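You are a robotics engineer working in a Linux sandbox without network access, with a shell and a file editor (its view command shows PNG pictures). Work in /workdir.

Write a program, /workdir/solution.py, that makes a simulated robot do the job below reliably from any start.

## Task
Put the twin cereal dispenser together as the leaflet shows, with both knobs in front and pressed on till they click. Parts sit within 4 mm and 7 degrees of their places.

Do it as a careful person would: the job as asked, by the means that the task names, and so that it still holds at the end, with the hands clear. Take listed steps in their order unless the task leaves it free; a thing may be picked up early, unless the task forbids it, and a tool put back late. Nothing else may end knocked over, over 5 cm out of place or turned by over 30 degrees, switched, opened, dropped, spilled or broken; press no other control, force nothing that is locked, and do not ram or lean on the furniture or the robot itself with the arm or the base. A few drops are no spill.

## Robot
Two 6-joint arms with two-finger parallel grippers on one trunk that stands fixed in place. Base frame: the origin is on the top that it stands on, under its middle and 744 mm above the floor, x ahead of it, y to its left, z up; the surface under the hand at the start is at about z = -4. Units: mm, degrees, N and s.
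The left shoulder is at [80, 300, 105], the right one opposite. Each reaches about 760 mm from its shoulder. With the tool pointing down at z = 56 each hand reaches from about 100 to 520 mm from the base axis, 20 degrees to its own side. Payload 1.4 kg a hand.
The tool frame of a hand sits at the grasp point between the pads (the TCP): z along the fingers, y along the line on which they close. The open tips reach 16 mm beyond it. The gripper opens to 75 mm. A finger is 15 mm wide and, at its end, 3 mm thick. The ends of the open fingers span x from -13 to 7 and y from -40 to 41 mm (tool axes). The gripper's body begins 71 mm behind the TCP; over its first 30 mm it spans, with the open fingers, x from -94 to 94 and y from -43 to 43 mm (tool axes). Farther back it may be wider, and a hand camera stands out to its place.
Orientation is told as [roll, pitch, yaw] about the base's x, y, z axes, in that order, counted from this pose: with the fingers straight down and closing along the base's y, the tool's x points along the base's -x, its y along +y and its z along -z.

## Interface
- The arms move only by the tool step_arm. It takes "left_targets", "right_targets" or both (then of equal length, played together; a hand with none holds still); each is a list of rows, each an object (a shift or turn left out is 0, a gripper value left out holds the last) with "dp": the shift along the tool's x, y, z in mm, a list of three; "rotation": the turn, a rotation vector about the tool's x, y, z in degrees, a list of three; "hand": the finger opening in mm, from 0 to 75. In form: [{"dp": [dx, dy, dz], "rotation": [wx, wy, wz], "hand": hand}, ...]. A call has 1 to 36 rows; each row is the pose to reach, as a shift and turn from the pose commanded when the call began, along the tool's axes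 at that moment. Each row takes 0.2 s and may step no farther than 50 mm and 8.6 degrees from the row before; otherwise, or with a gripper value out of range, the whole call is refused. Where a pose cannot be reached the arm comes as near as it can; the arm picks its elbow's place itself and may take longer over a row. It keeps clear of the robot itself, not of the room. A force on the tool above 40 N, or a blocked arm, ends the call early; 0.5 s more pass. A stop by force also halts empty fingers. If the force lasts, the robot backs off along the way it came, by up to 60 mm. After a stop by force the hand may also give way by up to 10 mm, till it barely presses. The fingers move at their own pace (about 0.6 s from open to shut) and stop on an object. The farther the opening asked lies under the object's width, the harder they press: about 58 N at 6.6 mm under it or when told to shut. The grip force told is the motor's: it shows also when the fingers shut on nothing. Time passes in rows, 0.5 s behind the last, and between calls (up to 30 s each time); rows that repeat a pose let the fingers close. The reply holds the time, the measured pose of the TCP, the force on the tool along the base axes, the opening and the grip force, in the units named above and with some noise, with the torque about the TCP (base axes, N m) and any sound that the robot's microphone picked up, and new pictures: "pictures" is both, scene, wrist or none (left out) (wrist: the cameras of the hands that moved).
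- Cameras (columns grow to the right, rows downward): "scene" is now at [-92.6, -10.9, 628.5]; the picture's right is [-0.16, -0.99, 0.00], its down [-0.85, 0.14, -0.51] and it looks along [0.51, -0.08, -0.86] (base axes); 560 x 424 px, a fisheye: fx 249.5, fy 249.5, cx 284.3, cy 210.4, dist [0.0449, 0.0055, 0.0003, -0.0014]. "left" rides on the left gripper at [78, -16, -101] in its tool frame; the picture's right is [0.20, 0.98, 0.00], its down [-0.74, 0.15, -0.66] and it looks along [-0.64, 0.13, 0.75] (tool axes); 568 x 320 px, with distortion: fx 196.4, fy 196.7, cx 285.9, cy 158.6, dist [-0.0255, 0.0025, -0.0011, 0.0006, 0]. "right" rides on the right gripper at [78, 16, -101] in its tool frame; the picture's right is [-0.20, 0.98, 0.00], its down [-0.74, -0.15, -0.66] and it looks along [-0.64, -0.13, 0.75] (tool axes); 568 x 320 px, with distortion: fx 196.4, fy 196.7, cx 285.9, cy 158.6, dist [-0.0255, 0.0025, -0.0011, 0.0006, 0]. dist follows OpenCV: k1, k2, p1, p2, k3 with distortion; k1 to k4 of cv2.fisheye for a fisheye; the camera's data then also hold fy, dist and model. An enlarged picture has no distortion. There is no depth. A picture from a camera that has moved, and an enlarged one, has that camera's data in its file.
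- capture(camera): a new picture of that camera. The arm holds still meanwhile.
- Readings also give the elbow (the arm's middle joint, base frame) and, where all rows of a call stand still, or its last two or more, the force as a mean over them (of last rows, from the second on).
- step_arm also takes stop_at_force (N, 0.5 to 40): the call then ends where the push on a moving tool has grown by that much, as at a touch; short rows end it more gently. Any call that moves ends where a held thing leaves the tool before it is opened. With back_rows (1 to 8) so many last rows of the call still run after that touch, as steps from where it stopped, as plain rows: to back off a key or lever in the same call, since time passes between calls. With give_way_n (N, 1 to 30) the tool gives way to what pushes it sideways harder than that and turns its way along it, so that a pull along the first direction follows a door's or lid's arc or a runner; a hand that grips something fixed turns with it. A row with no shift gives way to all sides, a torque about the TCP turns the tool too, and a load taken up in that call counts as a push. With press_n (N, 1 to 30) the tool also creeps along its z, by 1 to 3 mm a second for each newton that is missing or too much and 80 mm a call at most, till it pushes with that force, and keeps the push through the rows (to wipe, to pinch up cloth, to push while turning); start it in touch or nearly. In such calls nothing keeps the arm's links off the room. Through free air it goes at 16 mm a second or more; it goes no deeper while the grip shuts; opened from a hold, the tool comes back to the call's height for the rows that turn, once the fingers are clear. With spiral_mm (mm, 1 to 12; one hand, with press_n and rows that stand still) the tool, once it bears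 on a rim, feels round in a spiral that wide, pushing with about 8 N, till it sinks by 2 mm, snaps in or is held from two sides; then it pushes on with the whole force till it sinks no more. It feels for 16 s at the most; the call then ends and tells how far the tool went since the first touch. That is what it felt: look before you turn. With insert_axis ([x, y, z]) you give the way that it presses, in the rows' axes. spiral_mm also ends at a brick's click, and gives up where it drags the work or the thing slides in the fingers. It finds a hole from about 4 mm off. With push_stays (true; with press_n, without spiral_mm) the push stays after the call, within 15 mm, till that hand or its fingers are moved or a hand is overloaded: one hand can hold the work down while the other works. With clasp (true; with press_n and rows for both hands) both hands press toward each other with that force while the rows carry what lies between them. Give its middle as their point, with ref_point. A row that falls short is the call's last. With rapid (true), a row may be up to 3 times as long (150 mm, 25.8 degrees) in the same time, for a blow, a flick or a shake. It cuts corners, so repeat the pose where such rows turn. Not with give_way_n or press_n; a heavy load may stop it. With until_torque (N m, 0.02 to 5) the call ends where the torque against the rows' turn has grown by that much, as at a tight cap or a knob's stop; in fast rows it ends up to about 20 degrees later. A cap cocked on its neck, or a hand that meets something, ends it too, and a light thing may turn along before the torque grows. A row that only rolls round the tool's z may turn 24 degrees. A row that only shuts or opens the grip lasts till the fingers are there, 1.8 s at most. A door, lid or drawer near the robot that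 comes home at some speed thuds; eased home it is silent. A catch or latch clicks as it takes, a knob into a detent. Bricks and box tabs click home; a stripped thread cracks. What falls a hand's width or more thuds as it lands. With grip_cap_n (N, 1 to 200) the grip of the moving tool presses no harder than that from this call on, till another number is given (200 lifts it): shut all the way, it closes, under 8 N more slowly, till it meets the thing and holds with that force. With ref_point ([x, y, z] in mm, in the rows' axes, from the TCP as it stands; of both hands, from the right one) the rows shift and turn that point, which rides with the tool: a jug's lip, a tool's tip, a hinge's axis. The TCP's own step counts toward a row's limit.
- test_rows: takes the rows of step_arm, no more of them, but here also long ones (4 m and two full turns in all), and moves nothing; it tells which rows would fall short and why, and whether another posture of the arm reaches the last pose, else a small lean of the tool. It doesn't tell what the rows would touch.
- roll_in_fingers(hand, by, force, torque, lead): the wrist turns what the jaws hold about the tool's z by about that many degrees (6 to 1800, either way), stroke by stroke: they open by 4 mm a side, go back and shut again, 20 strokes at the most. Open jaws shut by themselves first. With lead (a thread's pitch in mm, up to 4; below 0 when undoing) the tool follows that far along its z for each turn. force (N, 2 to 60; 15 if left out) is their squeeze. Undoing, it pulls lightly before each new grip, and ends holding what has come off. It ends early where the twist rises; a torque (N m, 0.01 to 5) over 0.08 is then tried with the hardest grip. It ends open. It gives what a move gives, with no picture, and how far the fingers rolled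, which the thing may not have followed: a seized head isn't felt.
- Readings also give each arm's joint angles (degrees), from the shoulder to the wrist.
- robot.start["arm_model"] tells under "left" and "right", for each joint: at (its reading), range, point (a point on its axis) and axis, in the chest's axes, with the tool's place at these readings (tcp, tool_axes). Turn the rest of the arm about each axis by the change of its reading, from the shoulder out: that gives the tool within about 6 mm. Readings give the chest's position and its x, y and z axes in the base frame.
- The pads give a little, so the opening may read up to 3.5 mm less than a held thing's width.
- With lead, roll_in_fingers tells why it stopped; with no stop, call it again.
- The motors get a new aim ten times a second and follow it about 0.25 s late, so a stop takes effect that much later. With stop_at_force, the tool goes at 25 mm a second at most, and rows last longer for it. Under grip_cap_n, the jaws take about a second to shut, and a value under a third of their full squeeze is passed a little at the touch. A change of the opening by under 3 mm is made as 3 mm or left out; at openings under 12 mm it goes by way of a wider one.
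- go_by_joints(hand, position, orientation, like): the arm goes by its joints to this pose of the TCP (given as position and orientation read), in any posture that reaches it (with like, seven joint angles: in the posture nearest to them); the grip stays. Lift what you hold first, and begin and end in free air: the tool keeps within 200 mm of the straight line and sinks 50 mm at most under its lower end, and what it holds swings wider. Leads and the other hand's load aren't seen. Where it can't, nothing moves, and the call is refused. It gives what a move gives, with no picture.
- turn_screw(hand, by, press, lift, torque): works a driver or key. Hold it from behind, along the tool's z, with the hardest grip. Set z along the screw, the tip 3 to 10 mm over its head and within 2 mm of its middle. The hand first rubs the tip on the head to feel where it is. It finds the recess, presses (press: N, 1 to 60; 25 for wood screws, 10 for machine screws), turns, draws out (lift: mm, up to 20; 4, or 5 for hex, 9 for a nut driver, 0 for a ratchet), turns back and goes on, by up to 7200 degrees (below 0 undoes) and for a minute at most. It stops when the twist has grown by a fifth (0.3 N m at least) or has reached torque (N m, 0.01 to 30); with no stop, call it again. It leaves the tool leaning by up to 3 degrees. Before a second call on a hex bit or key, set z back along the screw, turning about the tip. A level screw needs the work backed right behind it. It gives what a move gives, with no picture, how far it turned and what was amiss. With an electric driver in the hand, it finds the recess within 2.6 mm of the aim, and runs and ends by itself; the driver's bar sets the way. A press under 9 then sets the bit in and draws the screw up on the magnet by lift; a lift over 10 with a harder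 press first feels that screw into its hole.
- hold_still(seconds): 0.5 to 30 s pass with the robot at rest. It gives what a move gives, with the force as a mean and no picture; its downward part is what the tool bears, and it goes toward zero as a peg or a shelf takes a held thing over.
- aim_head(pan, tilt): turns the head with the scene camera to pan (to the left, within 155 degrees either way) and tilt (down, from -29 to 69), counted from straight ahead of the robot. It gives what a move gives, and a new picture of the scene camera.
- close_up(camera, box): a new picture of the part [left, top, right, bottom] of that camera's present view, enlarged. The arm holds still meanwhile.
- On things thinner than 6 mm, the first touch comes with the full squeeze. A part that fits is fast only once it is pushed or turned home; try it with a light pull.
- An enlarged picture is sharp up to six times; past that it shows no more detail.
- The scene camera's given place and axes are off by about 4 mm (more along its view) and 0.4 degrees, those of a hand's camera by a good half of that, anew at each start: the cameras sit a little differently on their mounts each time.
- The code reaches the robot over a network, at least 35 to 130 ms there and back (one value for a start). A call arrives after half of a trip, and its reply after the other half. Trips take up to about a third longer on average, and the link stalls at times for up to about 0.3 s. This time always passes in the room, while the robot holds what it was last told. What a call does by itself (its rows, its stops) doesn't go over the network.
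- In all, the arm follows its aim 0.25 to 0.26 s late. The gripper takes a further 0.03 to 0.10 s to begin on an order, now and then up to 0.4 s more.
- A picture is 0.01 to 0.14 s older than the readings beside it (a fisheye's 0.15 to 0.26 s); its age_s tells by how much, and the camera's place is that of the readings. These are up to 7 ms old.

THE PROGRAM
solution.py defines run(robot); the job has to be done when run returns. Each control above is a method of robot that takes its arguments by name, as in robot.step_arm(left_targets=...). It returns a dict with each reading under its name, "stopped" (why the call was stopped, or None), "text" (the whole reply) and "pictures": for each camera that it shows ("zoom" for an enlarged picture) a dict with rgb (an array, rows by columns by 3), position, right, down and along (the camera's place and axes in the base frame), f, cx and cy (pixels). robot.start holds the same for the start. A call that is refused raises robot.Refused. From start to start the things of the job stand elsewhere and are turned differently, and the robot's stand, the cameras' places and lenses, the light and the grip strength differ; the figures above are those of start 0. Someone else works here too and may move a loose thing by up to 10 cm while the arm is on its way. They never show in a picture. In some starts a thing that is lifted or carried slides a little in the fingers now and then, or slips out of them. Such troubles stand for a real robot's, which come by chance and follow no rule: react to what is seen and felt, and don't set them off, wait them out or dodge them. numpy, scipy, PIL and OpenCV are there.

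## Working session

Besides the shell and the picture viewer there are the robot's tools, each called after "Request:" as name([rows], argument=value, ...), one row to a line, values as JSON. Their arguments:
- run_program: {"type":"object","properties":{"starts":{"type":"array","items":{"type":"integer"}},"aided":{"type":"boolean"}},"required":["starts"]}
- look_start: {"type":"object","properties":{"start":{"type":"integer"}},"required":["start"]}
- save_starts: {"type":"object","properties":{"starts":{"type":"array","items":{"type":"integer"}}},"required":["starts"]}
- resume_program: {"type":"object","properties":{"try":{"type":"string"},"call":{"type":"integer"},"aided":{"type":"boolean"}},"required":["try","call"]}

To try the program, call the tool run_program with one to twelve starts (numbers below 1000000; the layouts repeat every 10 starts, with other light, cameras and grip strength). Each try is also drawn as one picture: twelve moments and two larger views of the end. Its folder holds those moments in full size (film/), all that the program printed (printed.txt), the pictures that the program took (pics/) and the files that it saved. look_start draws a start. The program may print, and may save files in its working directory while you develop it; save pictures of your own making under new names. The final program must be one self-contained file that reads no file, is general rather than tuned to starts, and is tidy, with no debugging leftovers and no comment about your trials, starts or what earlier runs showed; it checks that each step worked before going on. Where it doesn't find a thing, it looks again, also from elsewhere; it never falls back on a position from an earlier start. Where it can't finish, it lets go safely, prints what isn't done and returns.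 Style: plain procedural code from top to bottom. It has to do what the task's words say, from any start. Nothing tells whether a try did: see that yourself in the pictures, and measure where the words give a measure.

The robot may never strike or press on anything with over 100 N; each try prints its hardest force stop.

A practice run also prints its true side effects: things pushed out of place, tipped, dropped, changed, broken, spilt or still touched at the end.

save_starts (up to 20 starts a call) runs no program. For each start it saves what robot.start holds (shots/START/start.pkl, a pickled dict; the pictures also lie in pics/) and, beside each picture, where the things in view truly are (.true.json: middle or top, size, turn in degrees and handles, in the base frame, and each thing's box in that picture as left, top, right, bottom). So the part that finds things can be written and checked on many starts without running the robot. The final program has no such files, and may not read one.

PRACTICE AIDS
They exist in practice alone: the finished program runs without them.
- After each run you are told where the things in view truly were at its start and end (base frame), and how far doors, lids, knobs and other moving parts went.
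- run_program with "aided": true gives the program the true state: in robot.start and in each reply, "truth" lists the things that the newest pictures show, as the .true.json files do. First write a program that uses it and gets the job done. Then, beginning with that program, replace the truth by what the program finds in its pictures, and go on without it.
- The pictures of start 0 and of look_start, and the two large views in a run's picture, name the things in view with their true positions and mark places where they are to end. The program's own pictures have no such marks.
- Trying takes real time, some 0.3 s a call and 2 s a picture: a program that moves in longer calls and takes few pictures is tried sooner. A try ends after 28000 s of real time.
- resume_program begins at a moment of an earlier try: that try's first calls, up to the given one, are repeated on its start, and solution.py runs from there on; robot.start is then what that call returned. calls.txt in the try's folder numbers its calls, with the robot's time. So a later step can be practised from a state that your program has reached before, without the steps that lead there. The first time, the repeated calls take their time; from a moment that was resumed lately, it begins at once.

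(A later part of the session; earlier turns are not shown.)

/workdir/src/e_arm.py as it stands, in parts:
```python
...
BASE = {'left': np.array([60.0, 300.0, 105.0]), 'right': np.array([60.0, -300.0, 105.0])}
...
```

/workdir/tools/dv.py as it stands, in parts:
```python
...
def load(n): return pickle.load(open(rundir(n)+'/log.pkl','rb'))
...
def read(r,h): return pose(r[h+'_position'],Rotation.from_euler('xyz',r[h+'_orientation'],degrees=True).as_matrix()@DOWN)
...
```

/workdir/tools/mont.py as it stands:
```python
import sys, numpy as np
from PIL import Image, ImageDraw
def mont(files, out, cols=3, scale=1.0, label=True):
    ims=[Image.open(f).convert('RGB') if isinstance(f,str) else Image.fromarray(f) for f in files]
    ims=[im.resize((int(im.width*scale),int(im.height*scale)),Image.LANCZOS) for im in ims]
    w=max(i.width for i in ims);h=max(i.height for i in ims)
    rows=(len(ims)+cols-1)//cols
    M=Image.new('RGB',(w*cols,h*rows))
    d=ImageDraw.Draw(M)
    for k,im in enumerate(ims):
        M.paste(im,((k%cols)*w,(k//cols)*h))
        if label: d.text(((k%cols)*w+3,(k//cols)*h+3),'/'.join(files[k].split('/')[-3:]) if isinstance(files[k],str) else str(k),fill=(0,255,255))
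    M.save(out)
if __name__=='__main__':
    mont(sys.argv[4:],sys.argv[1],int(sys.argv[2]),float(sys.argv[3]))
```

```bash
cd /workdir && cat src/d_fit.py src/e_arm.py
```

```text
# ---------------------------------------------------------------- fitting shapes to pictures

def make_frame(T, parent=None, shape=None):
    return {'T': T, 'parent': parent, 'shape': shape}


def lineage(frame):
    return [] if frame is None else [frame] + lineage(frame['parent'])


def where(frame):
    return np.eye(4) if frame is None else where(frame['parent']) @ frame['T']


def attach(frame, parent):
    frame.update(T=inv(where(parent)) @ where(frame), parent=parent)


def told_pose(picture):
    axes = np.c_[picture['right'], picture['down'], picture['along']]
    return pose(picture['position'], Rotation.from_matrix(axes).as_matrix())


def make_view(picture, camera):
    """A picture with its camera's frame and its slopes of brightness and colour."""
    rgb = cv2.GaussianBlur(np.asarray(picture['rgb'], np.float32), (0, 0), 0.9)
    mixed = rgb @ np.float32([[0.33, 0.7, 0.35], [0.34, -0.7, 0.35], [0.33, 0, -0.7]])
    level = 8 * (cv2.GaussianBlur(mixed[..., 0], (0, 0), 6)[..., None] + 25)
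    slopes = [cv2.Sobel(mixed, cv2.CV_32F, *order) / level for order in ((1, 0), (0, 1))]
    return dict(picture, camera=camera, smooth=rgb, slopes=slopes, size=np.array(rgb.shape[1::-1]))


def project(view, points):
    """Pixels of points given in the world."""
    p = apply(inv(where(view['camera'])), points)
    xy = p[..., :2] / np.maximum(p[..., 2:], 1.0)
    r = np.maximum(norm(xy, axis=-1, keepdims=True), 1e-9)
    if view.get('model') == 'fisheye':
        a = np.arctan(r)
        xy = xy * a * np.polyval(list(view['dist'])[::-1] + [1], a * a) / r
    elif 'dist' in view:
        k1, k2, p1, p2, k3 = view['dist']
        r2, skew = np.minimum(r * r, 5), np.array([p2, p1])
        xy = xy * (np.polyval([k3, k2, k1, 1], r2) + 2 * (np.clip(xy, -3, 3) @ skew)[..., None]) + r2 * skew
    return xy * [view['f'], view.get('fy', view['f'])] + [view['cx'], view['cy']]


def in_picture(view, pixels, border=3):
    return ((pixels > border) & (pixels < view['size'] - 1 - border)).all(-1)


def hidden(frame, points, eye, grown):
    """Which points the frame's shape, grown by so much, hides from the eye."""
    back = inv(where(frame))
    points, eye = apply(back, points), apply(back, eye)
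    result = np.zeros(len(points), bool)
    for solid in frame['shape']['opaque']:
        start = points @ solid[:, :3].T + solid[:, 3] - grown
        rate = (eye - points) @ solid[:, :3].T + 1e-9
        enters = np.where(rate < 0, -start / rate, 0).max(1, initial=0)
        leaves = np.where(rate > 0, -start / rate, 1).min(1, initial=1)
        result |= enters < leaves
    return result


def visible_edges(view, frame, blockers=()):
    """Edge samples in view: world points, pixels, outward normals, and which form an outline."""
    shape, T = frame['shape'], where(frame)
    eye = where(view['camera'])[:3, 3]
    sight = apply(inv(T), eye) - shape['point']
    front1, front2 = (shape['n1'] * sight).sum(1) > 0, (shape['n2'] * sight).sum(1) > 0
    sharp = (shape['n1'] * shape['n2']).sum(1) < 0.82
    chosen = np.flatnonzero((front1 != front2) | (front1 & sharp))
    points = apply(T, shape['point'][chosen])
    pixels = project(view, points)
    run = project(view, points + 0.1 * shape['tangent'][chosen] @ T[:3, :3].T) - pixels
    length = norm(run, axis=1) + 1e-9
    normals = run[:, ::-1] * [1, -1] / length[:, None]
    outward = project(view, points + 0.1 * (shape['n1'] + shape['n2'])[chosen] @ T[:3, :3].T) - pixels
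    normals *= np.where((outward * normals).sum(1) < 0, -1, 1)[:, None]
    keep = in_picture(view, pixels) & (length > 0.03 * view['f'] / norm(points - eye, axis=1))
    keep &= ~hidden(frame, points, eye, -0.2)
    for other in blockers:
        if other is not frame:
            keep[keep] = ~hidden(other, points[keep], eye, other['shape'].get('grown', -0.2))
    return points[keep], pixels[keep], normals[keep], (front1 != front2)[chosen][keep]


def sample(image, pixels):
    pixels = pixels.astype(np.float32)
    return cv2.remap(image, pixels[..., 0], pixels[..., 1], cv2.INTER_LINEAR)


def edges_nearby(view, pixels, normals, reach, count=5):
    """Offsets and strengths of the clearest edges that cross each normal."""
    steps = np.arange(-reach, reach + 1)
    line = pixels[:, None] + steps[:, None] * normals[:, None]
    tangents = normals[:, ::-1] * [1, -1]
    gx, gy = (np.mean([sample(slope, line + s * tangents[:, None]) for s in (-2, 0, 2)], axis=0)
              for slope in view['slopes'])
    nx, ny = normals.T[..., None, None]
    across, lengthwise = norm(gx * nx + gy * ny, axis=2), norm(gx * ny - gy * nx, axis=2)
    before, here, after = across[:, :-2], across[:, 1:-1], across[:, 2:]
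    bend = np.maximum(2 * here - before - after, 1e-9)
    power = np.clip(np.minimum(here - 1.5 * lengthwise[:, 1:-1], 4 * bend), 0, None)
    power = power * ((here > before) & (here >= after))
    best = np.argsort(-power, axis=1)[:, :count]
    power = np.take_along_axis(power, best, 1)
    places = np.take_along_axis(steps[1:-1] + np.clip((after - before) / (2 * bend), -1, 1), best, 1)
    return places, 0.7 * power ** 2 / (power ** 2 + 0.012 ** 2) + 0.3 * power / (power + 0.06)


def pixel_rates(view, frame, points, pixels, free):
    """How the pixels move with each free coordinate, per unit of its spread."""
    per_mm = np.stack([(project(view, points + 0.01 * axis) - pixels) * 100 for axis in np.eye(3)], axis=2)
    columns = []
    for loose, spread in free:
        sign = sum(f is loose for f in lineage(frame)) - sum(f is loose for f in lineage(view['camera']))
        T = where(loose)
        shifts = np.broadcast_to(T[:3, :3], (len(points), 3, 3))
        turns = np.radians(np.cross(T[:3, :3].T, (points - T[:3, 3])[:, None])).transpose(0, 2, 1)
        columns.append(sign * per_mm @ np.concatenate([shifts, turns], axis=2) @ spread)
    return np.concatenate(columns, axis=2)


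def gather_edges(views, frames, free, blockers, width):
    """For all samples: rates, offsets and strengths of edges nearby, in units of their precision."""
    rows = []
    for view, (index, frame) in itertools.product(views, enumerate(frames)):
        points, pixels, normals, outline = visible_edges(view, frame, blockers)
        if len(points) < 4:
            continue
        rates = np.einsum('na,nak->nk', normals, pixel_rates(view, frame, points, pixels, free))
        scale = view['f'] / apply(inv(where(view['camera'])), points)[:, 2:]
        unit = np.hypot(0.5, 0.3 * scale)
        reach = np.percentile(width * norm(rates, axis=1) + 4 * unit[:, 0], 80)
        places, strength = edges_nearby(view, pixels, normals, int(np.clip(reach, 5, 70)))
        weight = np.where(outline, 1.0, 0.6) * frame['shape']['spacing'] / 12
        rows.append((rates / unit, places / unit, strength, weight, np.full(len(points), index)))
    return [np.concatenate(column) for column in zip(*rows)]


def settle_on_edges(edges, here, guesses, blur):
    """Draws each guess to the edges near it, ever more sharply; gives the best one."""
    rates, places, strength, weight, _ = edges
    for sigma in np.r_[np.geomspace(max(blur, 1.2), 1.2, 9), 1.2, 1.2]:
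        shift = (guesses - here) @ rates.T
        match = strength * np.exp(-0.5 * ((places - shift[..., None]) / sigma) ** 2)
        share = match ** 2 / (0.03 + (match ** 2).sum(2, keepdims=True)) * (weight[:, None] * 1.2 / sigma)
        stiffness = (rates.T * share.sum(2)[:, None]) @ rates
        pull = (share * places).sum(2) @ rates + stiffness @ here
        stiffness += np.eye(len(here))
        guesses = np.linalg.solve(stiffness, pull[..., None])[..., 0]
    best = np.argmax(3 * match.max(2) @ weight - 0.5 * (guesses ** 2).sum(1))
    return guesses[best], match[best].max(1), stiffness[best]


def fit(views, frames, free, blockers=(), tries=40):
    """Moves the free frames, each within its spread, till the shapes' edges lie on the pictures'.

    Gives the share of each shape's visible edges that were found, and the remaining covariance.
    """
    free = [(frame, np.diag(spread) if np.ndim(spread) == 1 else spread) for frame, spread in free]
    origins = [frame['T'] for frame, _ in free]
    here = np.zeros(6 * len(free))
    for width, count in ((2.5, tries), (0.6, tries // 3), (0.0, 0)) if tries else ((0.0, 0),):
        edges = gather_edges(views, frames, free, blockers, width)
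        if not edges:
            return np.zeros(len(frames)), free[0][1] @ free[0][1].T
        guesses = here + 0.4 * width * np.random.default_rng(count).normal(size=(count + 1, len(here)))
        guesses[0] = here
        blur = 0.2 * width * np.median(norm(edges[0], axis=1))
        here, match, stiffness = settle_on_edges(edges, here, guesses, blur)
        for (frame, spread), origin, change in zip(free, origins, here.reshape(-1, 6)):
            frame['T'] = moved(origin, spread @ change)
    weight, index = edges[3:]
    found = np.bincount(index, weight * match, len(frames)) / (np.bincount(index, weight, len(frames)) + 0.5)
    return found, free[0][1] @ np.linalg.inv(stiffness)[:6, :6] @ free[0][1].T


# ---------------------------------------------------------------- the arms

BASE = {'left': np.array([60.0, 300.0, 105.0]), 'right': np.array([60.0, -300.0, 105.0])}
OTHER = {'left': 'right', 'right': 'left'}
JOINT_AXES = (2, 1, 1, 1, 0, 2)
LINKS = np.array([[20, 0, 0], [0, 0, 264], [-60, 0, 245], [0, 0, 74], [0, 0, 0], [44, 0, 166.4]])
LIMITS = np.array([[-140, 140], [-88, 118], [14, 175], [-88, 88], [-88, 88], [-118, 118]], float)
GRIP_OPEN = 75.0


def link_poses(side, angles):
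    """Poses of the six links, each at its joint, and of the tool; angles may be a batch."""
    angles = np.radians(angles)
    T, poses = pose(BASE[side]), []
    for k, axis in enumerate(JOINT_AXES):
        i, j = (axis + 1) % 3, (axis + 2) % 3
        turn = np.tile(np.eye(4), angles.shape[:-1] + (1, 1))
        turn[..., i, i] = turn[..., j, j] = np.cos(angles[..., k])
        turn[..., j, i], turn[..., i, j] = np.sin(angles[..., k]), -np.sin(angles[..., k])
        poses.append(T @ turn)
        T = poses[-1] @ pose(LINKS[k])
    return np.stack(poses + [T], axis=-3)


def forward(side, angles):
    return link_poses(side, angles)[..., 6, :, :]


def joints_for(side, T):
    """Joint angles for a tool pose or a batch of them; beyond reach the elbow leaves its range."""
    R = T[..., :3, :3]
    wrist = T[..., :3, 3] - R @ LINKS[5] - BASE[side]
    heading = np.arctan2(wrist[..., 1], wrist[..., 0])
    c, s = np.cos(heading)[..., None], np.sin(heading)[..., None]
    ahead, aside = c * R[..., 0, :] + s * R[..., 1, :], c * R[..., 1, :] - s * R[..., 0, :]
    pitch = np.arctan2(ahead[..., 2], R[..., 2, 2]) % (2 * np.pi)
    out = norm(wrist[..., :2], axis=-1) - LINKS[0, 0] - LINKS[3, 2] * np.sin(pitch)
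    up = wrist[..., 2] - LINKS[3, 2] * np.cos(pitch)
    upper, fore = norm(LINKS[1]), norm(LINKS[2])
    bend = np.arccos(np.clip((out ** 2 + up ** 2 - upper ** 2 - fore ** 2) / (2 * upper * fore), -1, 1))
    shoulder = np.arctan2(out, up) - np.arctan2(fore * np.sin(bend), upper + fore * np.cos(bend))
    elbow = bend - np.arctan2(LINKS[2, 0], LINKS[2, 2])
    return np.degrees(np.stack([heading, shoulder, elbow, pitch - shoulder - elbow,
                                -np.arcsin(np.clip(aside[..., 2], -1, 1)),
                                np.arctan2(aside[..., 0], aside[..., 1])], axis=-1))


def joint_room(angles):
    """Degrees left to the nearest joint limit; a nearly straight elbow counts as a limit."""
    room = np.minimum(angles - LIMITS[:, 0], LIMITS[:, 1] - angles)
    return np.minimum(room.min(-1), (angles[..., 2] - 20) / 2)


def finger_body(gap):
    return np.vstack([box(xs, (gap / 2, gap / 2 + thick), (z,)) for xs, thick, z in
                      (((-4, 7), 3, 16), ((-13, 8), 5, 7), ((-62, 10), 19, -45))])


def hand_bodies(side, gap):
    """The gripper as convex bodies in the tool's axes, the camera last."""
    root = np.vstack([box((-62, 10), (gap / 2, gap / 2 + 19), (-45,)),
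                      box((-94, 10), (gap / 2, gap / 2 + 29), (-60, -73))])
    camera = np.array([88, -18 if side == 'left' else 18, -108])
    return [finger_body(gap), finger_body(gap) * [1, -1, 1], root, root * [1, -1, 1],
            box((-95, 10), (-49, 49), (-96, -72)), box((-95, -74), (-17, 17), (-121, -96)),
            np.vstack([ring(32, -96, 8), ring(32, -205, 8)]) - [44, 0, 0],
            np.vstack([box((-11, 11), (-13, 13), (-11, 11)) @ rot([0, 40, 0]) + camera, [-15, 0, -120]])]


def surface_points(bodies, spacing):
    """Points spread over the faces of convex bodies."""
    points = []
    for corners in bodies:
        for triangle in corners[ConvexHull(corners).simplices]:
            n = int(np.ceil(norm(triangle - np.roll(triangle, 1, 0), axis=1).max() / spacing))
            points += [np.array([i, j, n - i - j]) @ triangle / n for i in range(n + 1) for j in range(n + 1 - i)]
    points = np.vstack(list(bodies) + points)
    return points[np.unique((points / (0.6 * spacing)).round(), axis=0, return_index=True)[1]]


def arm_balls(links):
    """Middles and radii of balls that cover an arm from its shoulder to its wrist motor."""
    spots = [(1, [0, 0, z], 48) for z in range(0, 265, 44)] + [(3, [-75, 0, 80], 48)]
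    spots += [(2, [-60, 0, z], 42) for z in range(0, 246, 35)]
    middles = np.stack([links[..., k, :3, :3] @ p + links[..., k, :3, 3] for k, p, _ in spots], axis=-2)
    return middles, np.array([radius for _, _, radius in spots])
```

```bash
cd /workdir && cat dev/models.py dev/exphead.py tools/dv.py; cat dev/bundle.py
```

```text
def m_stand(p):
    h=p['hole']/2;x=p['hx'];y=p['hy'];zs=(113-p['th'],113);f,b,w=p['f'],p['b'],p['w']
    c=p['c']
    base=np.vstack([box((-80,80),(-135,135),(0,p['bh']-c)),box((c-80,80-c),(c-135,135-c),(p['bh'],))]) if c else box((-80,80),(-135,135),(0,p['bh']))
    return make_shape([base,box((f,x-h),(-w,w),zs),box((x+h,b),(-w,w),zs)]+[box((x-h,x+h),ys,zs) for ys in ((-w,-y-h),(h-y,y-h),(y+h,w))]+[box((p['wf'],b),(-p['ww'],p['ww']),(p['bh'],zs[0]))],6)
P_stand=dict(hole=48,hx=-15,hy=64,th=6,f=-55,b=65,w=125,bh=8,wf=57,ww=125,c=0)
def m_chute(p):
    o=p['o'];i=o-p['t'];z0=p['z0'];H=p['H'];n=p['n'];c=p['c'];zn=p['zn'];s=p['s'];ii=o-p['t2']
    side=box((-o,o),(i,o),(z0,H))
    cheek=np.array([[x,y,z] for x in (ii,o) for y,z in ((n,z0),(i,z0),(i,H),(n+c,H),(n,H-p['c2']))],float)
    B=around(side,2)+around(cheek,2)+around(cheek*[1,-1,1],2)+around(box((ii,o),(-n,n),(z0,zn)),2)+around(box((-s,s-3),(s-3,s),(0,z0)),4)
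    return make_shape(B,3)
P_chute=dict(o=29,t=3,t2=3,z0=16,H=62,n=6,c=4,c2=4,zn=46,s=22.5)
def m_wheel(p):
    r=p['r']
    shaft=along_x(ring(r-p['c'],-p['front']),ring(r,p['c']-p['front']),ring(r,p['L']-p['front']))
    return make_shape([shaft]+around(box((-p['pl'],p['pl']),(3,p['R']),(-p['t'],p['t'])),6,(1,0,0)),3)
P_wheel=dict(r=5,c=1.5,front=53,L=84,pl=22,R=23,t=1.2)
def m_knob(p):
    def lobe(R,x):
        a=np.radians([-30,-20,-10,0,10,20,30]);r=R-p['d']*(1-np.cos(6*a))/2
        return np.vstack([np.c_[np.full(7,x),r*np.cos(a),r*np.sin(a)],[x,0,0]])
    L=p['L']
    return make_shape([np.vstack(around(np.vstack([lobe(p['R']-p['c'],-L),lobe(p['R'],p['c2']-L),lobe(p['R'],L)]),6,(1,0,0)))],2)
P_knob=dict(R=19,d=2.5,c=2,c2=2,L=12)
def m_lid(p):
    c=p['c']
    plate=np.vstack([rounded_square(p['h'],p['r'],p['z0']),rounded_square(p['h'],p['r'],p['z1']-c),rounded_square(p['h']-c,p['r']-c,p['z1'])])
    k=np.vstack([ring(p['kr'],p['z1']),ring(p['kr'],p['H']-p['kc']),ring(p['kr']-p['kc'],p['H'])])
    return make_shape([plate,k],4)
P_lid=dict(h=56,r=7,z0=8,z1=13,c=1.5,kr=12,kc=2,H=33)
def m_hopper(p):
    h=p['h'];r=p['r'];t=p['t']
    rim=around(box((h-t,h),(r-h,h-r),(p['z0'],p['H'])),4)
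    k=p['k']
    body=np.vstack([rounded_square(p['b'],5,p['z0']),rounded_square(p['b'],5,p['zb']),rounded_square(p['k2'],4,p['zk'])])
    collar=np.vstack([rounded_square(k,3,0),rounded_square(k,3,p['zk'])])
    return make_shape(rim+[body,collar],4,clear=(4,5))
P_hopper=dict(h=55,r=7,t=3,z0=142,H=150,b=54,zb=50,k=33,k2=31,zk=12)
import pickle
LOG=[];S={}
def read(r,h): return pose(r[h+'_position'],Rotation.from_euler('xyz',r[h+'_orientation'],degrees=True).as_matrix()@DOWN)
def call(robot,name,tag=None,**k):
    r=getattr(robot,name)(**k)
    if 'left_position' in r: S['r']=r
    LOG.append((name,k,r,dict({h:S[h].copy() for h in BASE},tag=tag)))
    if r['stopped'] or any('reach' in a for a in r): print(len(LOG),r['stopped'],[(a,r[a]) for a in r if 'reach' in a])
    return r
def play(robot,h,Q,gap=None,**k):
    Q=list(Q)
    while Q:
        A=forward(h,S[h]);rows=[]
        for q in Q[:36]:
            d=offset(A,forward(h,q));rows.append(dict(dp=d[:3].tolist(),rotation=d[3:].tolist(),**({} if gap is None else dict(hand=gap))))
        S[h]=np.array(Q[:36][-1]);Q=Q[36:]
        r=call(robot,'step_arm',**{h+'_targets':rows},**k)
    return r
def line(a,b,step=4):
    n=int(np.ceil(max(norm(b-a),1e-3)/step));return np.linspace(a,b,n+1)[1:]
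PTS={h:surface_points(hand_bodies(h,75),15) for h in BASE}
def clear(h,Q):
    Ls=link_poses(h,np.array(Q));T=Ls[:,6]
    P=PTS[h]@T[:,:3,:3].transpose(0,2,1)+T[:,None,:3,3]
    m,r=arm_balls(Ls)
    own=(norm(P[:,::4,None]-m[:,None,:7],axis=3)-r[:7]).min()
    return min(own,-depth_in(S['obs'],P).max(),(-depth_in(S['obs'][2:],m)-r).min(),P[...,2].min()+5)
def aimbox(c,p,rad):
    v=dict(c,camera=make_frame(told_pose(c)));px=project(v,p+box(*[(-rad,rad)]*3));H,W=c['rgb'].shape[:2]
    return np.clip(np.r_[px.min(0),px.max(0)],0,[W,H,W,H]).tolist()
import pickle,sys,glob,json,time
sys.path.insert(0,'/workdir/tools')
from mont import mont
from PIL import Image
for f in sorted(glob.glob('/workdir/src/*.py')): exec(compile(open(f).read(),f,'exec'))
np.set_printoptions(precision=2,suppress=True,linewidth=200,floatmode='fixed',sign=' ')
def rundir(n): return glob.glob("/workdir/runs/"+("%03d_start%d"%n if isinstance(n,tuple) else f"{int(n):03d}_*"))[0]
def load(n): return pickle.load(open(rundir(n)+'/log.pkl','rb'))
def picfile(f):
    c=json.load(open(f[:-4]+'.json'));c['rgb']=np.array(Image.open(f).convert('RGB'));return c
def draw(view,frames,blockers=(),s=1.0,gamma=.8,crop=None):
    im=cv2.resize(np.asarray(view['rgb']),None,fx=s,fy=s,interpolation=cv2.INTER_CUBIC)
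    im=(255*(im/255)**gamma).astype(np.uint8)
    allp=[]
    for fr in frames:
        P,px,n,o=visible_edges(view,fr,blockers)
        for p,oo in zip(px,o):
            q=(p+.5)*s-.5;allp.append(q)
            cv2.circle(im,(int(round(q[0]*16)),int(round(q[1]*16))),14,(0,255,255) if oo else (255,0,255),-1,cv2.LINE_AA,4)
    if crop and allp:
        c=((np.min(allp,0)+np.max(allp,0))/2).astype(int);x0=max(0,c[0]-crop[0]//2);y0=max(0,c[1]-crop[1]//2)
        im=im[y0:y0+crop[1],x0:x0+crop[0]]
    return im
def read(r,h): return pose(r[h+'_position'],Rotation.from_euler('xyz',r[h+'_orientation'],degrees=True).as_matrix()@DOWN)
def plot(series,W=500,H=330,lines=True):
    im=np.full((H,W,3),255,np.uint8);A=np.vstack([np.c_[x,y] for x,y in series]);lo,hi=A.min(0),A.max(0)+1e-6
    cols=[(255,0,0),(0,150,0),(0,0,255),(200,120,0),(150,0,150),(0,150,150)]
    for k,(x,y) in enumerate(series):
        P=((np.c_[x,y]-lo)/(hi-lo)*[W-20,40-H]+[10,H-20]).astype(np.int32)
        if lines: cv2.polylines(im,[P],False,cols[k%6],1,cv2.LINE_AA)
        for p in P: cv2.circle(im,tuple(int(v) for v in p),2,cols[k%6],-1)
    cv2.putText(im,f'x {lo[0]:.1f}..{hi[0]:.1f} y {lo[1]:.1f}..{hi[1]:.1f}',(20,H-4),0,.45,(0,0,0))
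    return im
exec(open('/workdir/tools/dv.py').read());exec(open('/workdir/dev/models.py').read())
from scipy.optimize import least_squares
from scipy.spatial import cKDTree
import os
P_stand.update(b=70,f=-50,hx=-10,th=5,wf=62,c=1);P_chute.update(zn=40);P_wheel.update(pl=23,front=52);P_lid.update(kr=13)
NAMES='stand chute wheel knob lid hopper'.split()
SH={n:globals()['m_'+n](globals()['P_'+n]) for n in NAMES}
HS={h:dict(make_shape(hand_bodies(h,75)[:5],10),grown=3) for h in BASE}
def model(h,q,x):
    Ls=link_poses(h,q);rad=lambda k:(Ls[k,:2,3]-BASE[h][:2])@Ls[0,:2,0]
    g=(rad(4)+rad(6))/2
    tau=np.array([0,(rad(2)-rad(1))*1.2+(rad(3)-rad(1))*1+(g-rad(1))*1,(rad(3)-rad(2))+(g-rad(2)),(g-rad(3)),0])[[0,1,1,1,1,1]]*0
    tau[1]=(rad(2)-rad(1))*1.2+(rad(3)-rad(1))+(g-rad(1));tau[2]=(rad(3)-rad(2))+(g-rad(2));tau[3]=(g-rad(3))*4;tau[4]=300*np.sin(np.radians(q[4]))
    return moved(pose(BASE[h]),x[:6])@pose(-BASE[h])@moved(forward(h,q+x[6:12]+x[12:18]*tau/500),x[18:24])
SIG=np.r_[[1,1,1,.2,.2,.2],[2]*6,[.7]*6,[2,2,2,.3,.3,.3]]
if not os.path.exists('dev/views.pkl'):
  DATA={n:[] for n in NAMES};CAL={}
  for s in (0,26,7):
    L=load((6,s));st=L[0][2];T=st['truth'];z0=np.mean([t['centre'][2]-(t['size'][1 if t['tilt'] else 2])/2 for t in T[:11]])
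    F=[]
    for t in T[:11]:
        n=t['name'].split()[-1];z=z0+dict(wheel=20.5,knob=16.7).get(n,0)
        F.append(make_frame(pose(t['centre'][:2]+[z],[0,0,t['yaw']+90])@pose([10 if n=='wheel' else 0,0,0]),None,SH[n]));F[-1]['n']=n
    for h in BASE:
        obs=[];x=np.zeros(24)
        for n,k,r,c in L:
            if n=='step_arm' and h in r['pictures']:
                pic=r['pictures'][h];q=joints_for(h,read(r,h))
                hand=make_frame(model(h,q,x),None,HS[h]);cam=make_frame(inv(read(r,h))@told_pose(pic),hand);v=make_view(pic,cam)
                FF=[f for f in F if f['shape'] is not SH['hopper']]
                if not obs: f,C=fit([v],FF,[(hand,[5,5,5,3,3,3])],F+[hand],tries=200)
                f,C=fit([v],FF,[(hand,[5,5,5,1,1,1])],F+[hand],tries=60)
                obs.append((q,hand['T']));DATA['stand'].append((pic,inv(F[0]['T'])@where(cam),h,inv(F[0]['T'])@hand['T']))
                res=lambda x:np.r_[np.ravel([offset(model(h,q,x),M)/[1,1,1,.25,.25,.25] for q,M in obs]),x/SIG]
                x=least_squares(res,x).x
        print(s,h,'off',x[6:12],'comp',x[13:17],'mount',x[18:21],'res',np.std([offset(model(h,q,x),M) for q,M in obs],0))
        for i,(n,k,r,c) in enumerate(L):
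            if n=='close_up' and isinstance(c['tag'],int) and (k['camera']==h or k['camera']=='scene' and h=='left'):
                pic=r['pictures']['zoom'];fr=dict(F[c['tag']])
                if k['camera']=='scene': cam=make_frame(told_pose(pic));bl=[]
                else:
                    R=read(L[i-1][2],h);hand=make_frame(model(h,joints_for(h,R),x),None,HS[h]);cam=make_frame(inv(R)@told_pose(pic),hand);bl=[hand]
                v=make_view(pic,cam);T0=fr['T']
                f,C=fit([v],[fr],[(fr,[4,4,3,1,1,1])],bl,tries=150)
                if f[0]>.25: DATA[fr['n']].append((pic,inv(fr['T'])@where(cam),h if bl else None,inv(fr['T'])@hand['T']))
                else: print('   bad',s,i,fr['n'],f)
  pickle.dump(DATA,open('dev/views.pkl','wb'))
DATA=pickle.load(open('dev/views.pkl','rb'))
def bundle(name,P,build,fixed=(),iters=7):
    keys=[k for k in P if k not in fixed];V=[]
    for pic,cam,h,hand in DATA[name]:
        V.append((make_view(pic,make_frame(cam)),make_frame(np.eye(4)),[make_frame(hand,None,HS[h])] if h else []))
    for it,sig in enumerate(np.geomspace(3,.9,iters)):
        sh=build(P);D=[]
        for k in keys:
            s2=build(dict(P,**{k:P[k]+.003}));d,i=cKDTree(np.c_[s2['point'],s2['n1']+s2['n2']]).query(np.c_[sh['point'],sh['n1']+sh['n2']])
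            D.append((s2['point'][i]-sh['point'])/.003*(d<.02)[:,None])
        D=np.array(D);tree=cKDTree(sh['point']);Hs=np.eye(len(keys))*.5;g=np.zeros(len(keys));FS=[]
        for v,fr,bl in V:
            fr['shape']=sh;sp=np.diag([2,2,2,1,1,1.])
            FS.append(fit([v],[fr],[(fr,sp)],bl,tries=10)[0][0])
            pts,px,nr,o=visible_edges(v,fr,bl)
            if len(pts)<20: continue
            idx=tree.query(apply(inv(fr['T']),pts))[1]
            unit=np.hypot(.5,.3*v['f']/apply(inv(where(v['camera'])),pts)[:,2:])
            A=np.einsum('na,nak->nk',nr,pixel_rates(v,fr,pts,px,[(fr,sp)]))/unit
            B=np.array([((project(v,pts+.01*d[idx]@fr['T'][:3,:3].T)-px)*nr).sum(1)*100 for d in D]).T/unit
            pl,stg=edges_nearby(v,px,nr,12);pl=pl/unit
            m=(stg*np.exp(-.5*(pl/sig)**2))**2;share=m/(.03+m.sum(1,keepdims=True))*.3
            Jm=np.c_[A,B];H=(Jm.T*share.sum(1))@Jm;b=(share*pl).sum(1)@Jm;H[:6,:6]+=np.eye(6)
            K=H[6:,:6]@np.linalg.inv(H[:6,:6]);Hs+=H[6:,6:]-K@H[:6,6:];g+=b[6:]-K@b[:6]
        for k,d in zip(keys,np.linalg.solve(Hs,g)): P[k]=max(P[k]+np.clip(d,-1,1),.2) if P[k]>0 else P[k]+np.clip(d,-1,1)
    print(name,len(V),round(np.mean(FS),3),{k:round(float(v),2) for k,v in P.items()})
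    return V
if __name__=='__main__':
    ims=[]
    for n,fx in (('stand',()),('chute',('o','H')),('wheel',('L',)),('knob',('L',)),('lid',('h','H')),('hopper',('h','H'))):
        for rep in range(2): V=bundle(n,globals()['P_'+n],globals()['m_'+n],fx)
        W=[x for x in V if x[2]]
        W.sort(key=lambda x:(lambda p:p[2]/norm(p[:2]))(where(x[0]['camera'])[:3,3]))
        ims+=[draw(v,[fr],bl,s=1.5,gamma=.6,crop=(600,400)) for v,fr,bl in W[:2]]
    mont(ims,'v/a.png',3)
```

View /workdir/start0/pics/000_scene.png

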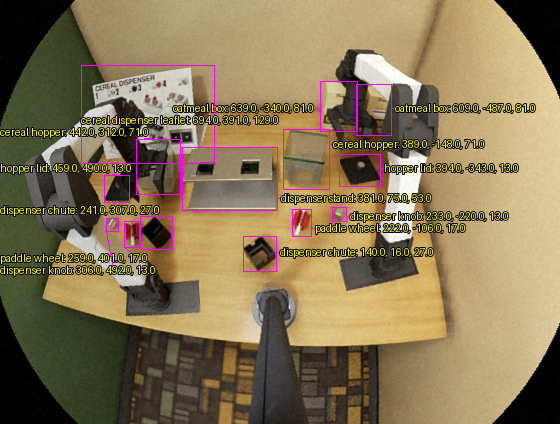

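```bash
cd /workdir && cat dev/exp3.py; ls runs runs/006_start0 shots/0 shots/0/pics | head -60; cat shots/0/pics/*scene*.true.json | head -c 2500
```

```text
import pickle
LOG=[];S={}
def read(r,h): return pose(r[h+'_position'],Rotation.from_euler('xyz',r[h+'_orientation'],degrees=True).as_matrix()@DOWN)
def call(robot,name,tag=None,**k):
    r=getattr(robot,name)(**k)
    if 'left_position' in r: S['r']=r
    LOG.append((name,k,r,dict({h:S[h].copy() for h in BASE},tag=tag)))
    if r['stopped'] or any('reach' in a for a in r): print(len(LOG),r['stopped'],[(a,r[a]) for a in r if 'reach' in a])
    return r
def play(robot,h,Q,gap=None,**k):
    Q=list(Q)
    while Q:
        A=forward(h,S[h]);rows=[]
        for q in Q[:36]:
            d=offset(A,forward(h,q));rows.append(dict(dp=d[:3].tolist(),rotation=d[3:].tolist(),**({} if gap is None else dict(hand=gap))))
        S[h]=np.array(Q[:36][-1]);Q=Q[36:]
        r=call(robot,'step_arm',**{h+'_targets':rows},**k)
    return r
def line(a,b,step=4):
    n=int(np.ceil(max(norm(b-a),1e-3)/step));return np.linspace(a,b,n+1)[1:]
PTS={h:surface_points(hand_bodies(h,75),15) for h in BASE}
def clear(h,Q):
    Ls=link_poses(h,np.array(Q));T=Ls[:,6]
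    P=PTS[h]@T[:,:3,:3].transpose(0,2,1)+T[:,None,:3,3]
    m,r=arm_balls(Ls)
    own=(norm(P[:,::4,None]-m[:,None,:7],axis=3)-r[:7]).min()
    return min(own,-depth_in(S['obs'],P).max(),(-depth_in(S['obs'][2:],m)-r).min(),P[...,2].min()+5)
def aimbox(c,p,rad):
    v=dict(c,camera=make_frame(told_pose(c)));px=project(v,p+box(*[(-rad,rad)]*3));H,W=c['rgb'].shape[:2]
    return np.clip(np.r_[px.min(0),px.max(0)],0,[W,H,W,H]).tolist()
def run(robot):
    st=S['r']=robot.start
    for h in BASE: S[h]=joints_for(h,read(st,h))
    LOG.append(('start',{},st,{}))
    truth=st['truth']
    bodies=[box((10,110),(y-60,y+60),(-10,150)) for y in (300,-300)]+[box((-100,50),(-50,50),(-10,700)),box((-500,900),(-900,st['truth'][0]['centre'][1]-600),(-10,900))]
    for t in truth:
        s=np.array(t['size'])/2
        if t['tilt']: s=s[[0,2,1]]
        bodies.append(apply(pose(t['centre'],[0,0,t['yaw']]),box(*[(-a,a) for a in s])))
    S['obs']=[np.unique(ConvexHull(b).equations.round(5),axis=0) for b in bodies]
    rng=np.random.default_rng(int(abs(st['head pan, tilt'][0])*10))
    try:
        home={}
        for h in BASE:
            play(robot,h,line(S[h],joints_for(h,tool_pose(forward(h,S[h])[:3,3]+[0,0,110],0,30))))
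            G=tool_pose([280,BASE[h][1],440],0,85);home[h]=joints_for(h,G)
            play(robot,h,line(S[h],home[h]))
            call(robot,'go_by_joints',hand=h,position=list(G[:3,3]),orientation=[0,-85,0])
        sc=call(robot,'aim_head',pan=10,tilt=55)['pictures']['scene']
        for p in ([330,90,30],):
            call(robot,'close_up',tag='survey',camera='scene',box=[90,110,290,310])
            call(robot,'close_up',tag='survey',camera='scene',box=[265,125,465,325])
        for i,t in enumerate(truth[:11]):
            call(robot,'close_up',tag=i,camera='scene',box=aimbox(sc,np.array(t['centre']),max(50,max(t['size'])*.55)))
        for h in BASE:
            mount=inv(read(st,h))@told_pose(st['pictures'][h])
            for i,t in enumerate(truth[:11]):
                c=np.array(t['centre'])
                if i and (c[1]>truth[0]['centre'][1])!=(h=='left'): continue
                n=0
                for tr in range(3000):
                    if n>=(8 if i==0 else 3):break
                    G=tool_pose(c,bearing(c-BASE[h])+rng.uniform(-100,100),rng.uniform(-10,50))
                    d=max(t['size'])*rng.uniform(.5,1)+rng.uniform(90,150)
                    G[:3,3]+=c-apply(G@mount,[rng.uniform(-.3,.3)*d,-d*rng.uniform(.2,.4),d])
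                    q=joints_for(h,G)
                    if joint_room(q)<6 or clear(h,[q])<18: continue
                    for k in range(30):
                        via=(S[h]+q)/2+min(k,5)*rng.normal(size=6)*5
                        Q=np.r_[line(S[h],via,6),line(via,q,6)]
                        if joint_room(via)>6 and clear(h,Q)>17:break
                    else: continue
                    n+=1
                    r=play(robot,h,np.r_[line(S[h],via,5),line(via,q,5)],tag=i,**(dict(pictures='wrist') if i==0 else {}))
                    if i:
                        pic=dict(st['pictures'][h]);T=read(r,h)@mount;pic.update(position=T[:3,3],right=T[:3,0],down=T[:3,1],along=T[:3,2])
                        call(robot,'close_up',tag=i,camera=h,box=aimbox(pic,c,max(t['size'])*.42+12))
            for goal in ([joints_for(h,tool_pose([380,0,260],0,40))] if h=='right' else [])+[home[h]]:
                for k in range(300):
                    via=(S[h]+goal)/2+min(k,5)*rng.normal(size=6)*6
                    Q=np.r_[line(S[h],via,5),line(via,goal,5)]
                    if joint_room(via)>6 and clear(h,Q)>17:break
                play(robot,h,Q)
                if goal is not home[h]:
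                    call(robot,'go_by_joints',hand=h,position=[380,0,260],orientation=[0,-40,0])
                    lag=np.array([.3,.9,1,.75,.4,.35])
                    for k in range(90):
                        q=joints_for(h,read(S['r'],h))
                        a=rng.uniform(.5,2.4,6)*np.sign(goal-q+rng.normal(size=6))*lag
                        play(robot,h,[q+a]*(1,2,4)[k%3]+[q+np.sign(a)*np.maximum(abs(a)-lag,0)],tag=('pulse',q,a,(1,2,4)[k%3]))
    finally:
        pickle.dump(LOG,open('log.pkl','wb'))
runs:
002_start0
003_start3
004_start3
005_start3
006_start0
006_start26
006_start7
007_start0

runs/006_start0:
calls.txt
film
film.png
log.pkl
pics
printed.txt
solution.py

shots/0:
pics
start.pkl

shots/0/pics:
000_left.json
000_left.png
000_left.true.json
000_right.json
000_right.png
000_right.true.json
000_scene.json
000_scene.png
000_scene.true.json
{"time_s": 0.0, "things": [{"name": "dispenser stand", "centre": [381.0, 75.0, 53.0], "size": [270.0, 160.0, 113.0], "yaw": -99.0, "tilt": 0, "foot_top_z": [-4.0, 109.0], "box": [182, 147, 277, 210]}, {"name": "dispenser chute", "centre": [241.0, 307.0, 27.0], "size": [58.0, 58.0, 62.0], "yaw": -138.0, "tilt": 0, "foot_top_z": [-4.0, 58.0], "box": [140, 216, 172, 249]}, {"name": "paddle wheel", "centre": [259.0, 401.0, 17.0], "size": [46.0, 41.0, 84.0], "yaw": -76.0, "tilt": 90, "foot_top_z": [-4.0, 37.0], "box": [124, 221, 139, 247]}, {"name": "cereal hopper", "centre": [442.0, 312.0, 71.0], "size": [110.0, 110.0, 150.0], "yaw": -94.0, "tilt": 0, "foot_top_z": [-4.0, 146.0], "box": [136, 139, 180, 194]}, {"name": "hopper lid", "centre": [459.0, 490.0, 13.0], "size": [112.0, 112.0, 33.0], "yaw": -101.0, "tilt": 0, "foot_top_z": [-4.0, 29.0], "box": [104, 175, 129, 202]}, {"name": "dispenser chute", "centre":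 [140.0, 16.0, 27.0], "size": [58.0, 58.0, 62.0], "yaw": -61.0, "tilt": 0, "foot_top_z": [-4.0, 58.0], "box": [243, 236, 276, 271]}, {"name": "paddle wheel", "centre": [222.0, -106.0, 17.0], "size": [46.0, 41.0, 84.0], "yaw": -116.0, "tilt": 90, "foot_top_z": [-4.0, 37.0], "box": [292, 209, 311, 236]}, {"name": "cereal hopper", "centre": [389.0, -148.0, 71.0], "size": [110.0, 110.0, 150.0], "yaw": -110.0, "tilt": 0, "foot_top_z": [-4.0, 146.0], "box": [283, 129, 329, 189]}, {"name": "hopper lid", "centre": [394.0, -343.0, 13.0], "size": [112.0, 112.0, 33.0], "yaw": -85.0, "tilt": 0, "foot_top_z": [-4.0, 29.0], "box": [339, 154, 380, 186]}, {"name": "dispenser knob", "centre": [306.0, 492.0, 13.0], "size": [38.0, 33.0, 24.0], "yaw": -114.0, "tilt": 90, "foot_top_z": [-4.0, 29.0], "box": [106, 218, 118, 231]}, {"name": "dispenser knob", "centre": [233.0, -220.0, 13.0], "size": [38.0, 33.0, 24.0], "yaw": -130.0, "tilt": 90, "foot_top_z": [-4.0, 29.0], "box": [332, 207, 346, 221]}, {"name": "oatmeal box", "centre": [639.0, -340.0, 81.0], "size": [130.0, 70.0, 170.0], "yaw": -102.0, "tilt": 0, "foot_top_z": [-4.0, 166.0], "box": [320, 81, 357, 131]}, {"name": "oatmeal box", "centre": [609.0, -487.0, 81.0], "size": [130.0, 70.0, 170.0], "yaw": -102.0, "tilt": 0, "foot_top_z": [-4.0, 166.0], "box": [356, 84, 391, 135]}, {"name": "cereal dispenser leaflet", "centre": [694.0, 391.0, 129.0], "size": [420.0, 193.0, 265.0], "yaw": -100.0, "tilt": 0, "foot_top_z": [-4.0, 261.0], "box": [81, 65, 214, 163]}]}
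```

```bash
cd /workdir && cat tools/mont.py; ls v; python3 -c "
exec(open('tools/dv.py').read())
ims=[]
for s in (0,26,7):
    L=load((6,s))
    for n,k,r,c in L:
        if n=='aim_head': ims.append(r['pictures']['scene']['rgb'])
        if n=='close_up' and c['tag']=='survey': ims.append(r['pictures']['zoom']['rgb'])
mont(ims,'v/a.png',3)
"; cat runs/002_start0/calls.txt | cut -c1-200 | head -30; ls runs/002_start0/pics
```

```text
import sys, numpy as np
from PIL import Image, ImageDraw
def mont(files, out, cols=3, scale=1.0, label=True):
    ims=[Image.open(f).convert('RGB') if isinstance(f,str) else Image.fromarray(f) for f in files]
    ims=[im.resize((int(im.width*scale),int(im.height*scale)),Image.LANCZOS) for im in ims]
    w=max(i.width for i in ims);h=max(i.height for i in ims)
    rows=(len(ims)+cols-1)//cols
    M=Image.new('RGB',(w*cols,h*rows))
    d=ImageDraw.Draw(M)
    for k,im in enumerate(ims):
        M.paste(im,((k%cols)*w,(k//cols)*h))
        if label: d.text(((k%cols)*w+3,(k//cols)*h+3),'/'.join(files[k].split('/')[-3:]) if isinstance(files[k],str) else str(k),fill=(0,255,255))
    M.save(out)
if __name__=='__main__':
    mont(sys.argv[4:],sys.argv[1],int(sys.argv[2]),float(sys.argv[3]))
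a.png
b.png
1 0.1 s close_up
2 0.1 s close_up
3 0.2 s close_up
4 0.3 s close_up
5 0.4 s close_up
6 0.5 s close_up
7 0.6 s close_up
8 0.7 s close_up
9 0.8 s close_up
000_left.json
000_left.png
000_right.json
000_right.png
000_scene.json
000_scene.png
001_zoom.json
001_zoom.png
002_zoom.json
002_zoom.png
003_zoom.json
003_zoom.png
004_zoom.json
004_zoom.png
005_zoom.json
005_zoom.png
006_zoom.json
006_zoom.png
007_zoom.json
007_zoom.png
008_zoom.json
008_zoom.png
009_zoom.json
009_zoom.png
```

View /workdir/v/a.png

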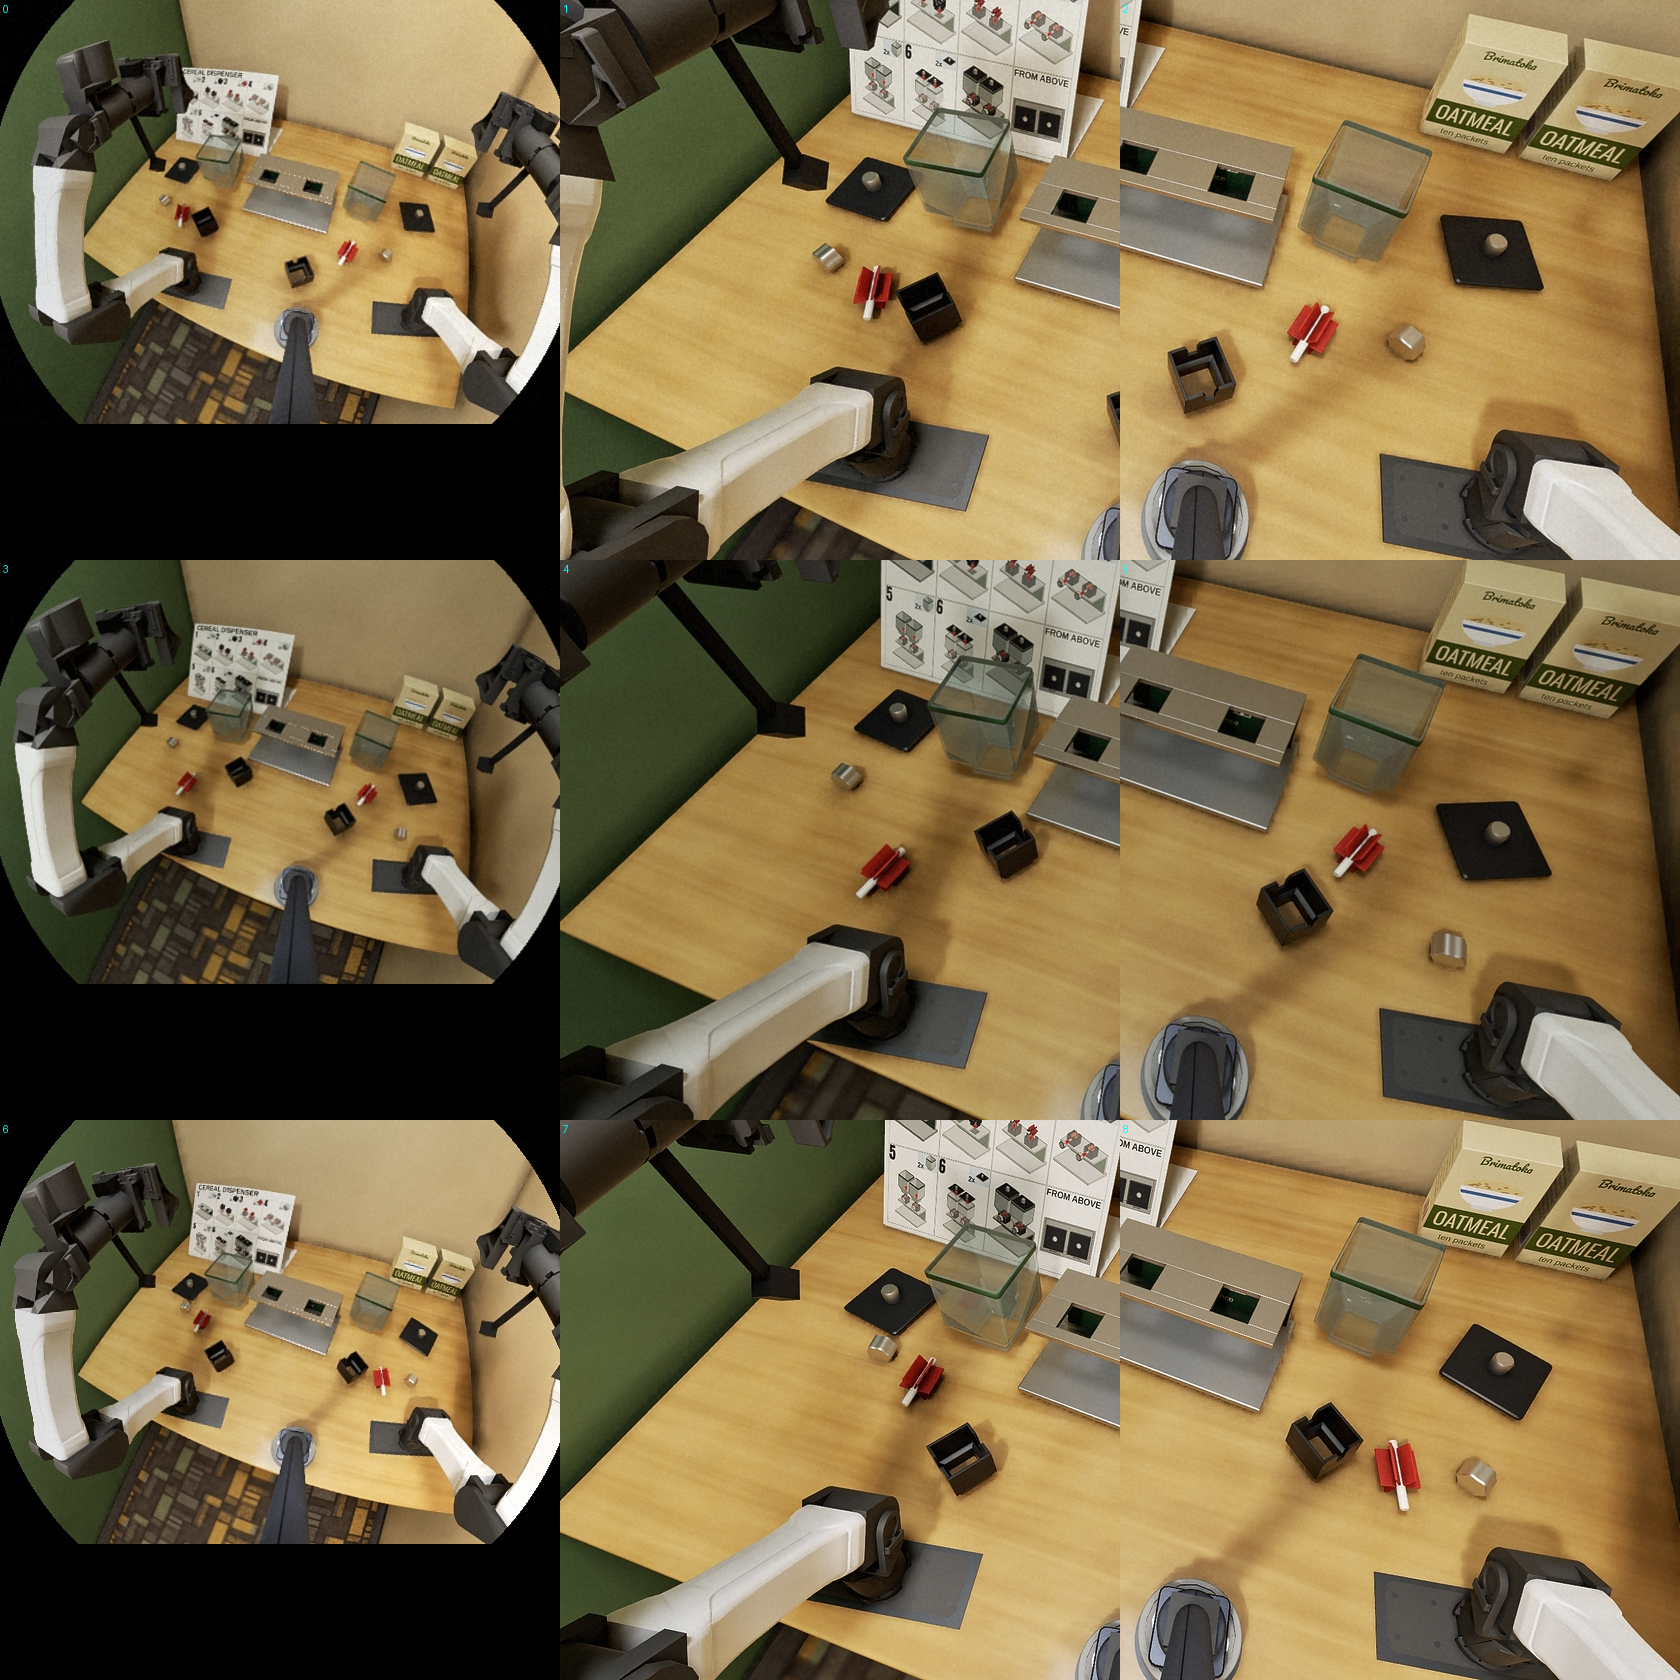

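```bash
cd /workdir && python3 -c "
exec(open('tools/dv.py').read())
ims=['runs/002_start0/pics/00%d_zoom.png'%k for k in (1,2,3)]
mont(ims,'v/a.png',3)
L=load(5);ims=[]
for n,k,r,*c in L:
    if n=='close_up' and k['camera']!='scene': ims.append(r['pictures']['zoom']['rgb']);print(k)
ims=[L[0][2]['pictures'][h]['rgb'] for h in BASE]+ims
mont(ims[:9],'v/b.png',3)
"
```

```text
{'camera': 'right', 'box': [170, 90, 400, 220]}
{'camera': 'right', 'box': [170, 90, 400, 220]}
{'camera': 'right', 'box': [170, 90, 400, 220]}
{'camera': 'right', 'box': [170, 90, 400, 220]}
{'camera': 'right', 'box': [170, 90, 400, 220]}
{'camera': 'right', 'box': [170, 90, 400, 220]}
{'camera': 'left', 'box': [170, 90, 400, 220]}
{'camera': 'left', 'box': [170, 90, 400, 220]}
{'camera': 'left', 'box': [170, 90, 400, 220]}
{'camera': 'left', 'box': [170, 90, 400, 220]}
{'camera': 'left', 'box': [170, 90, 400, 220]}
{'camera': 'left', 'box': [170, 90, 400, 220]}
```

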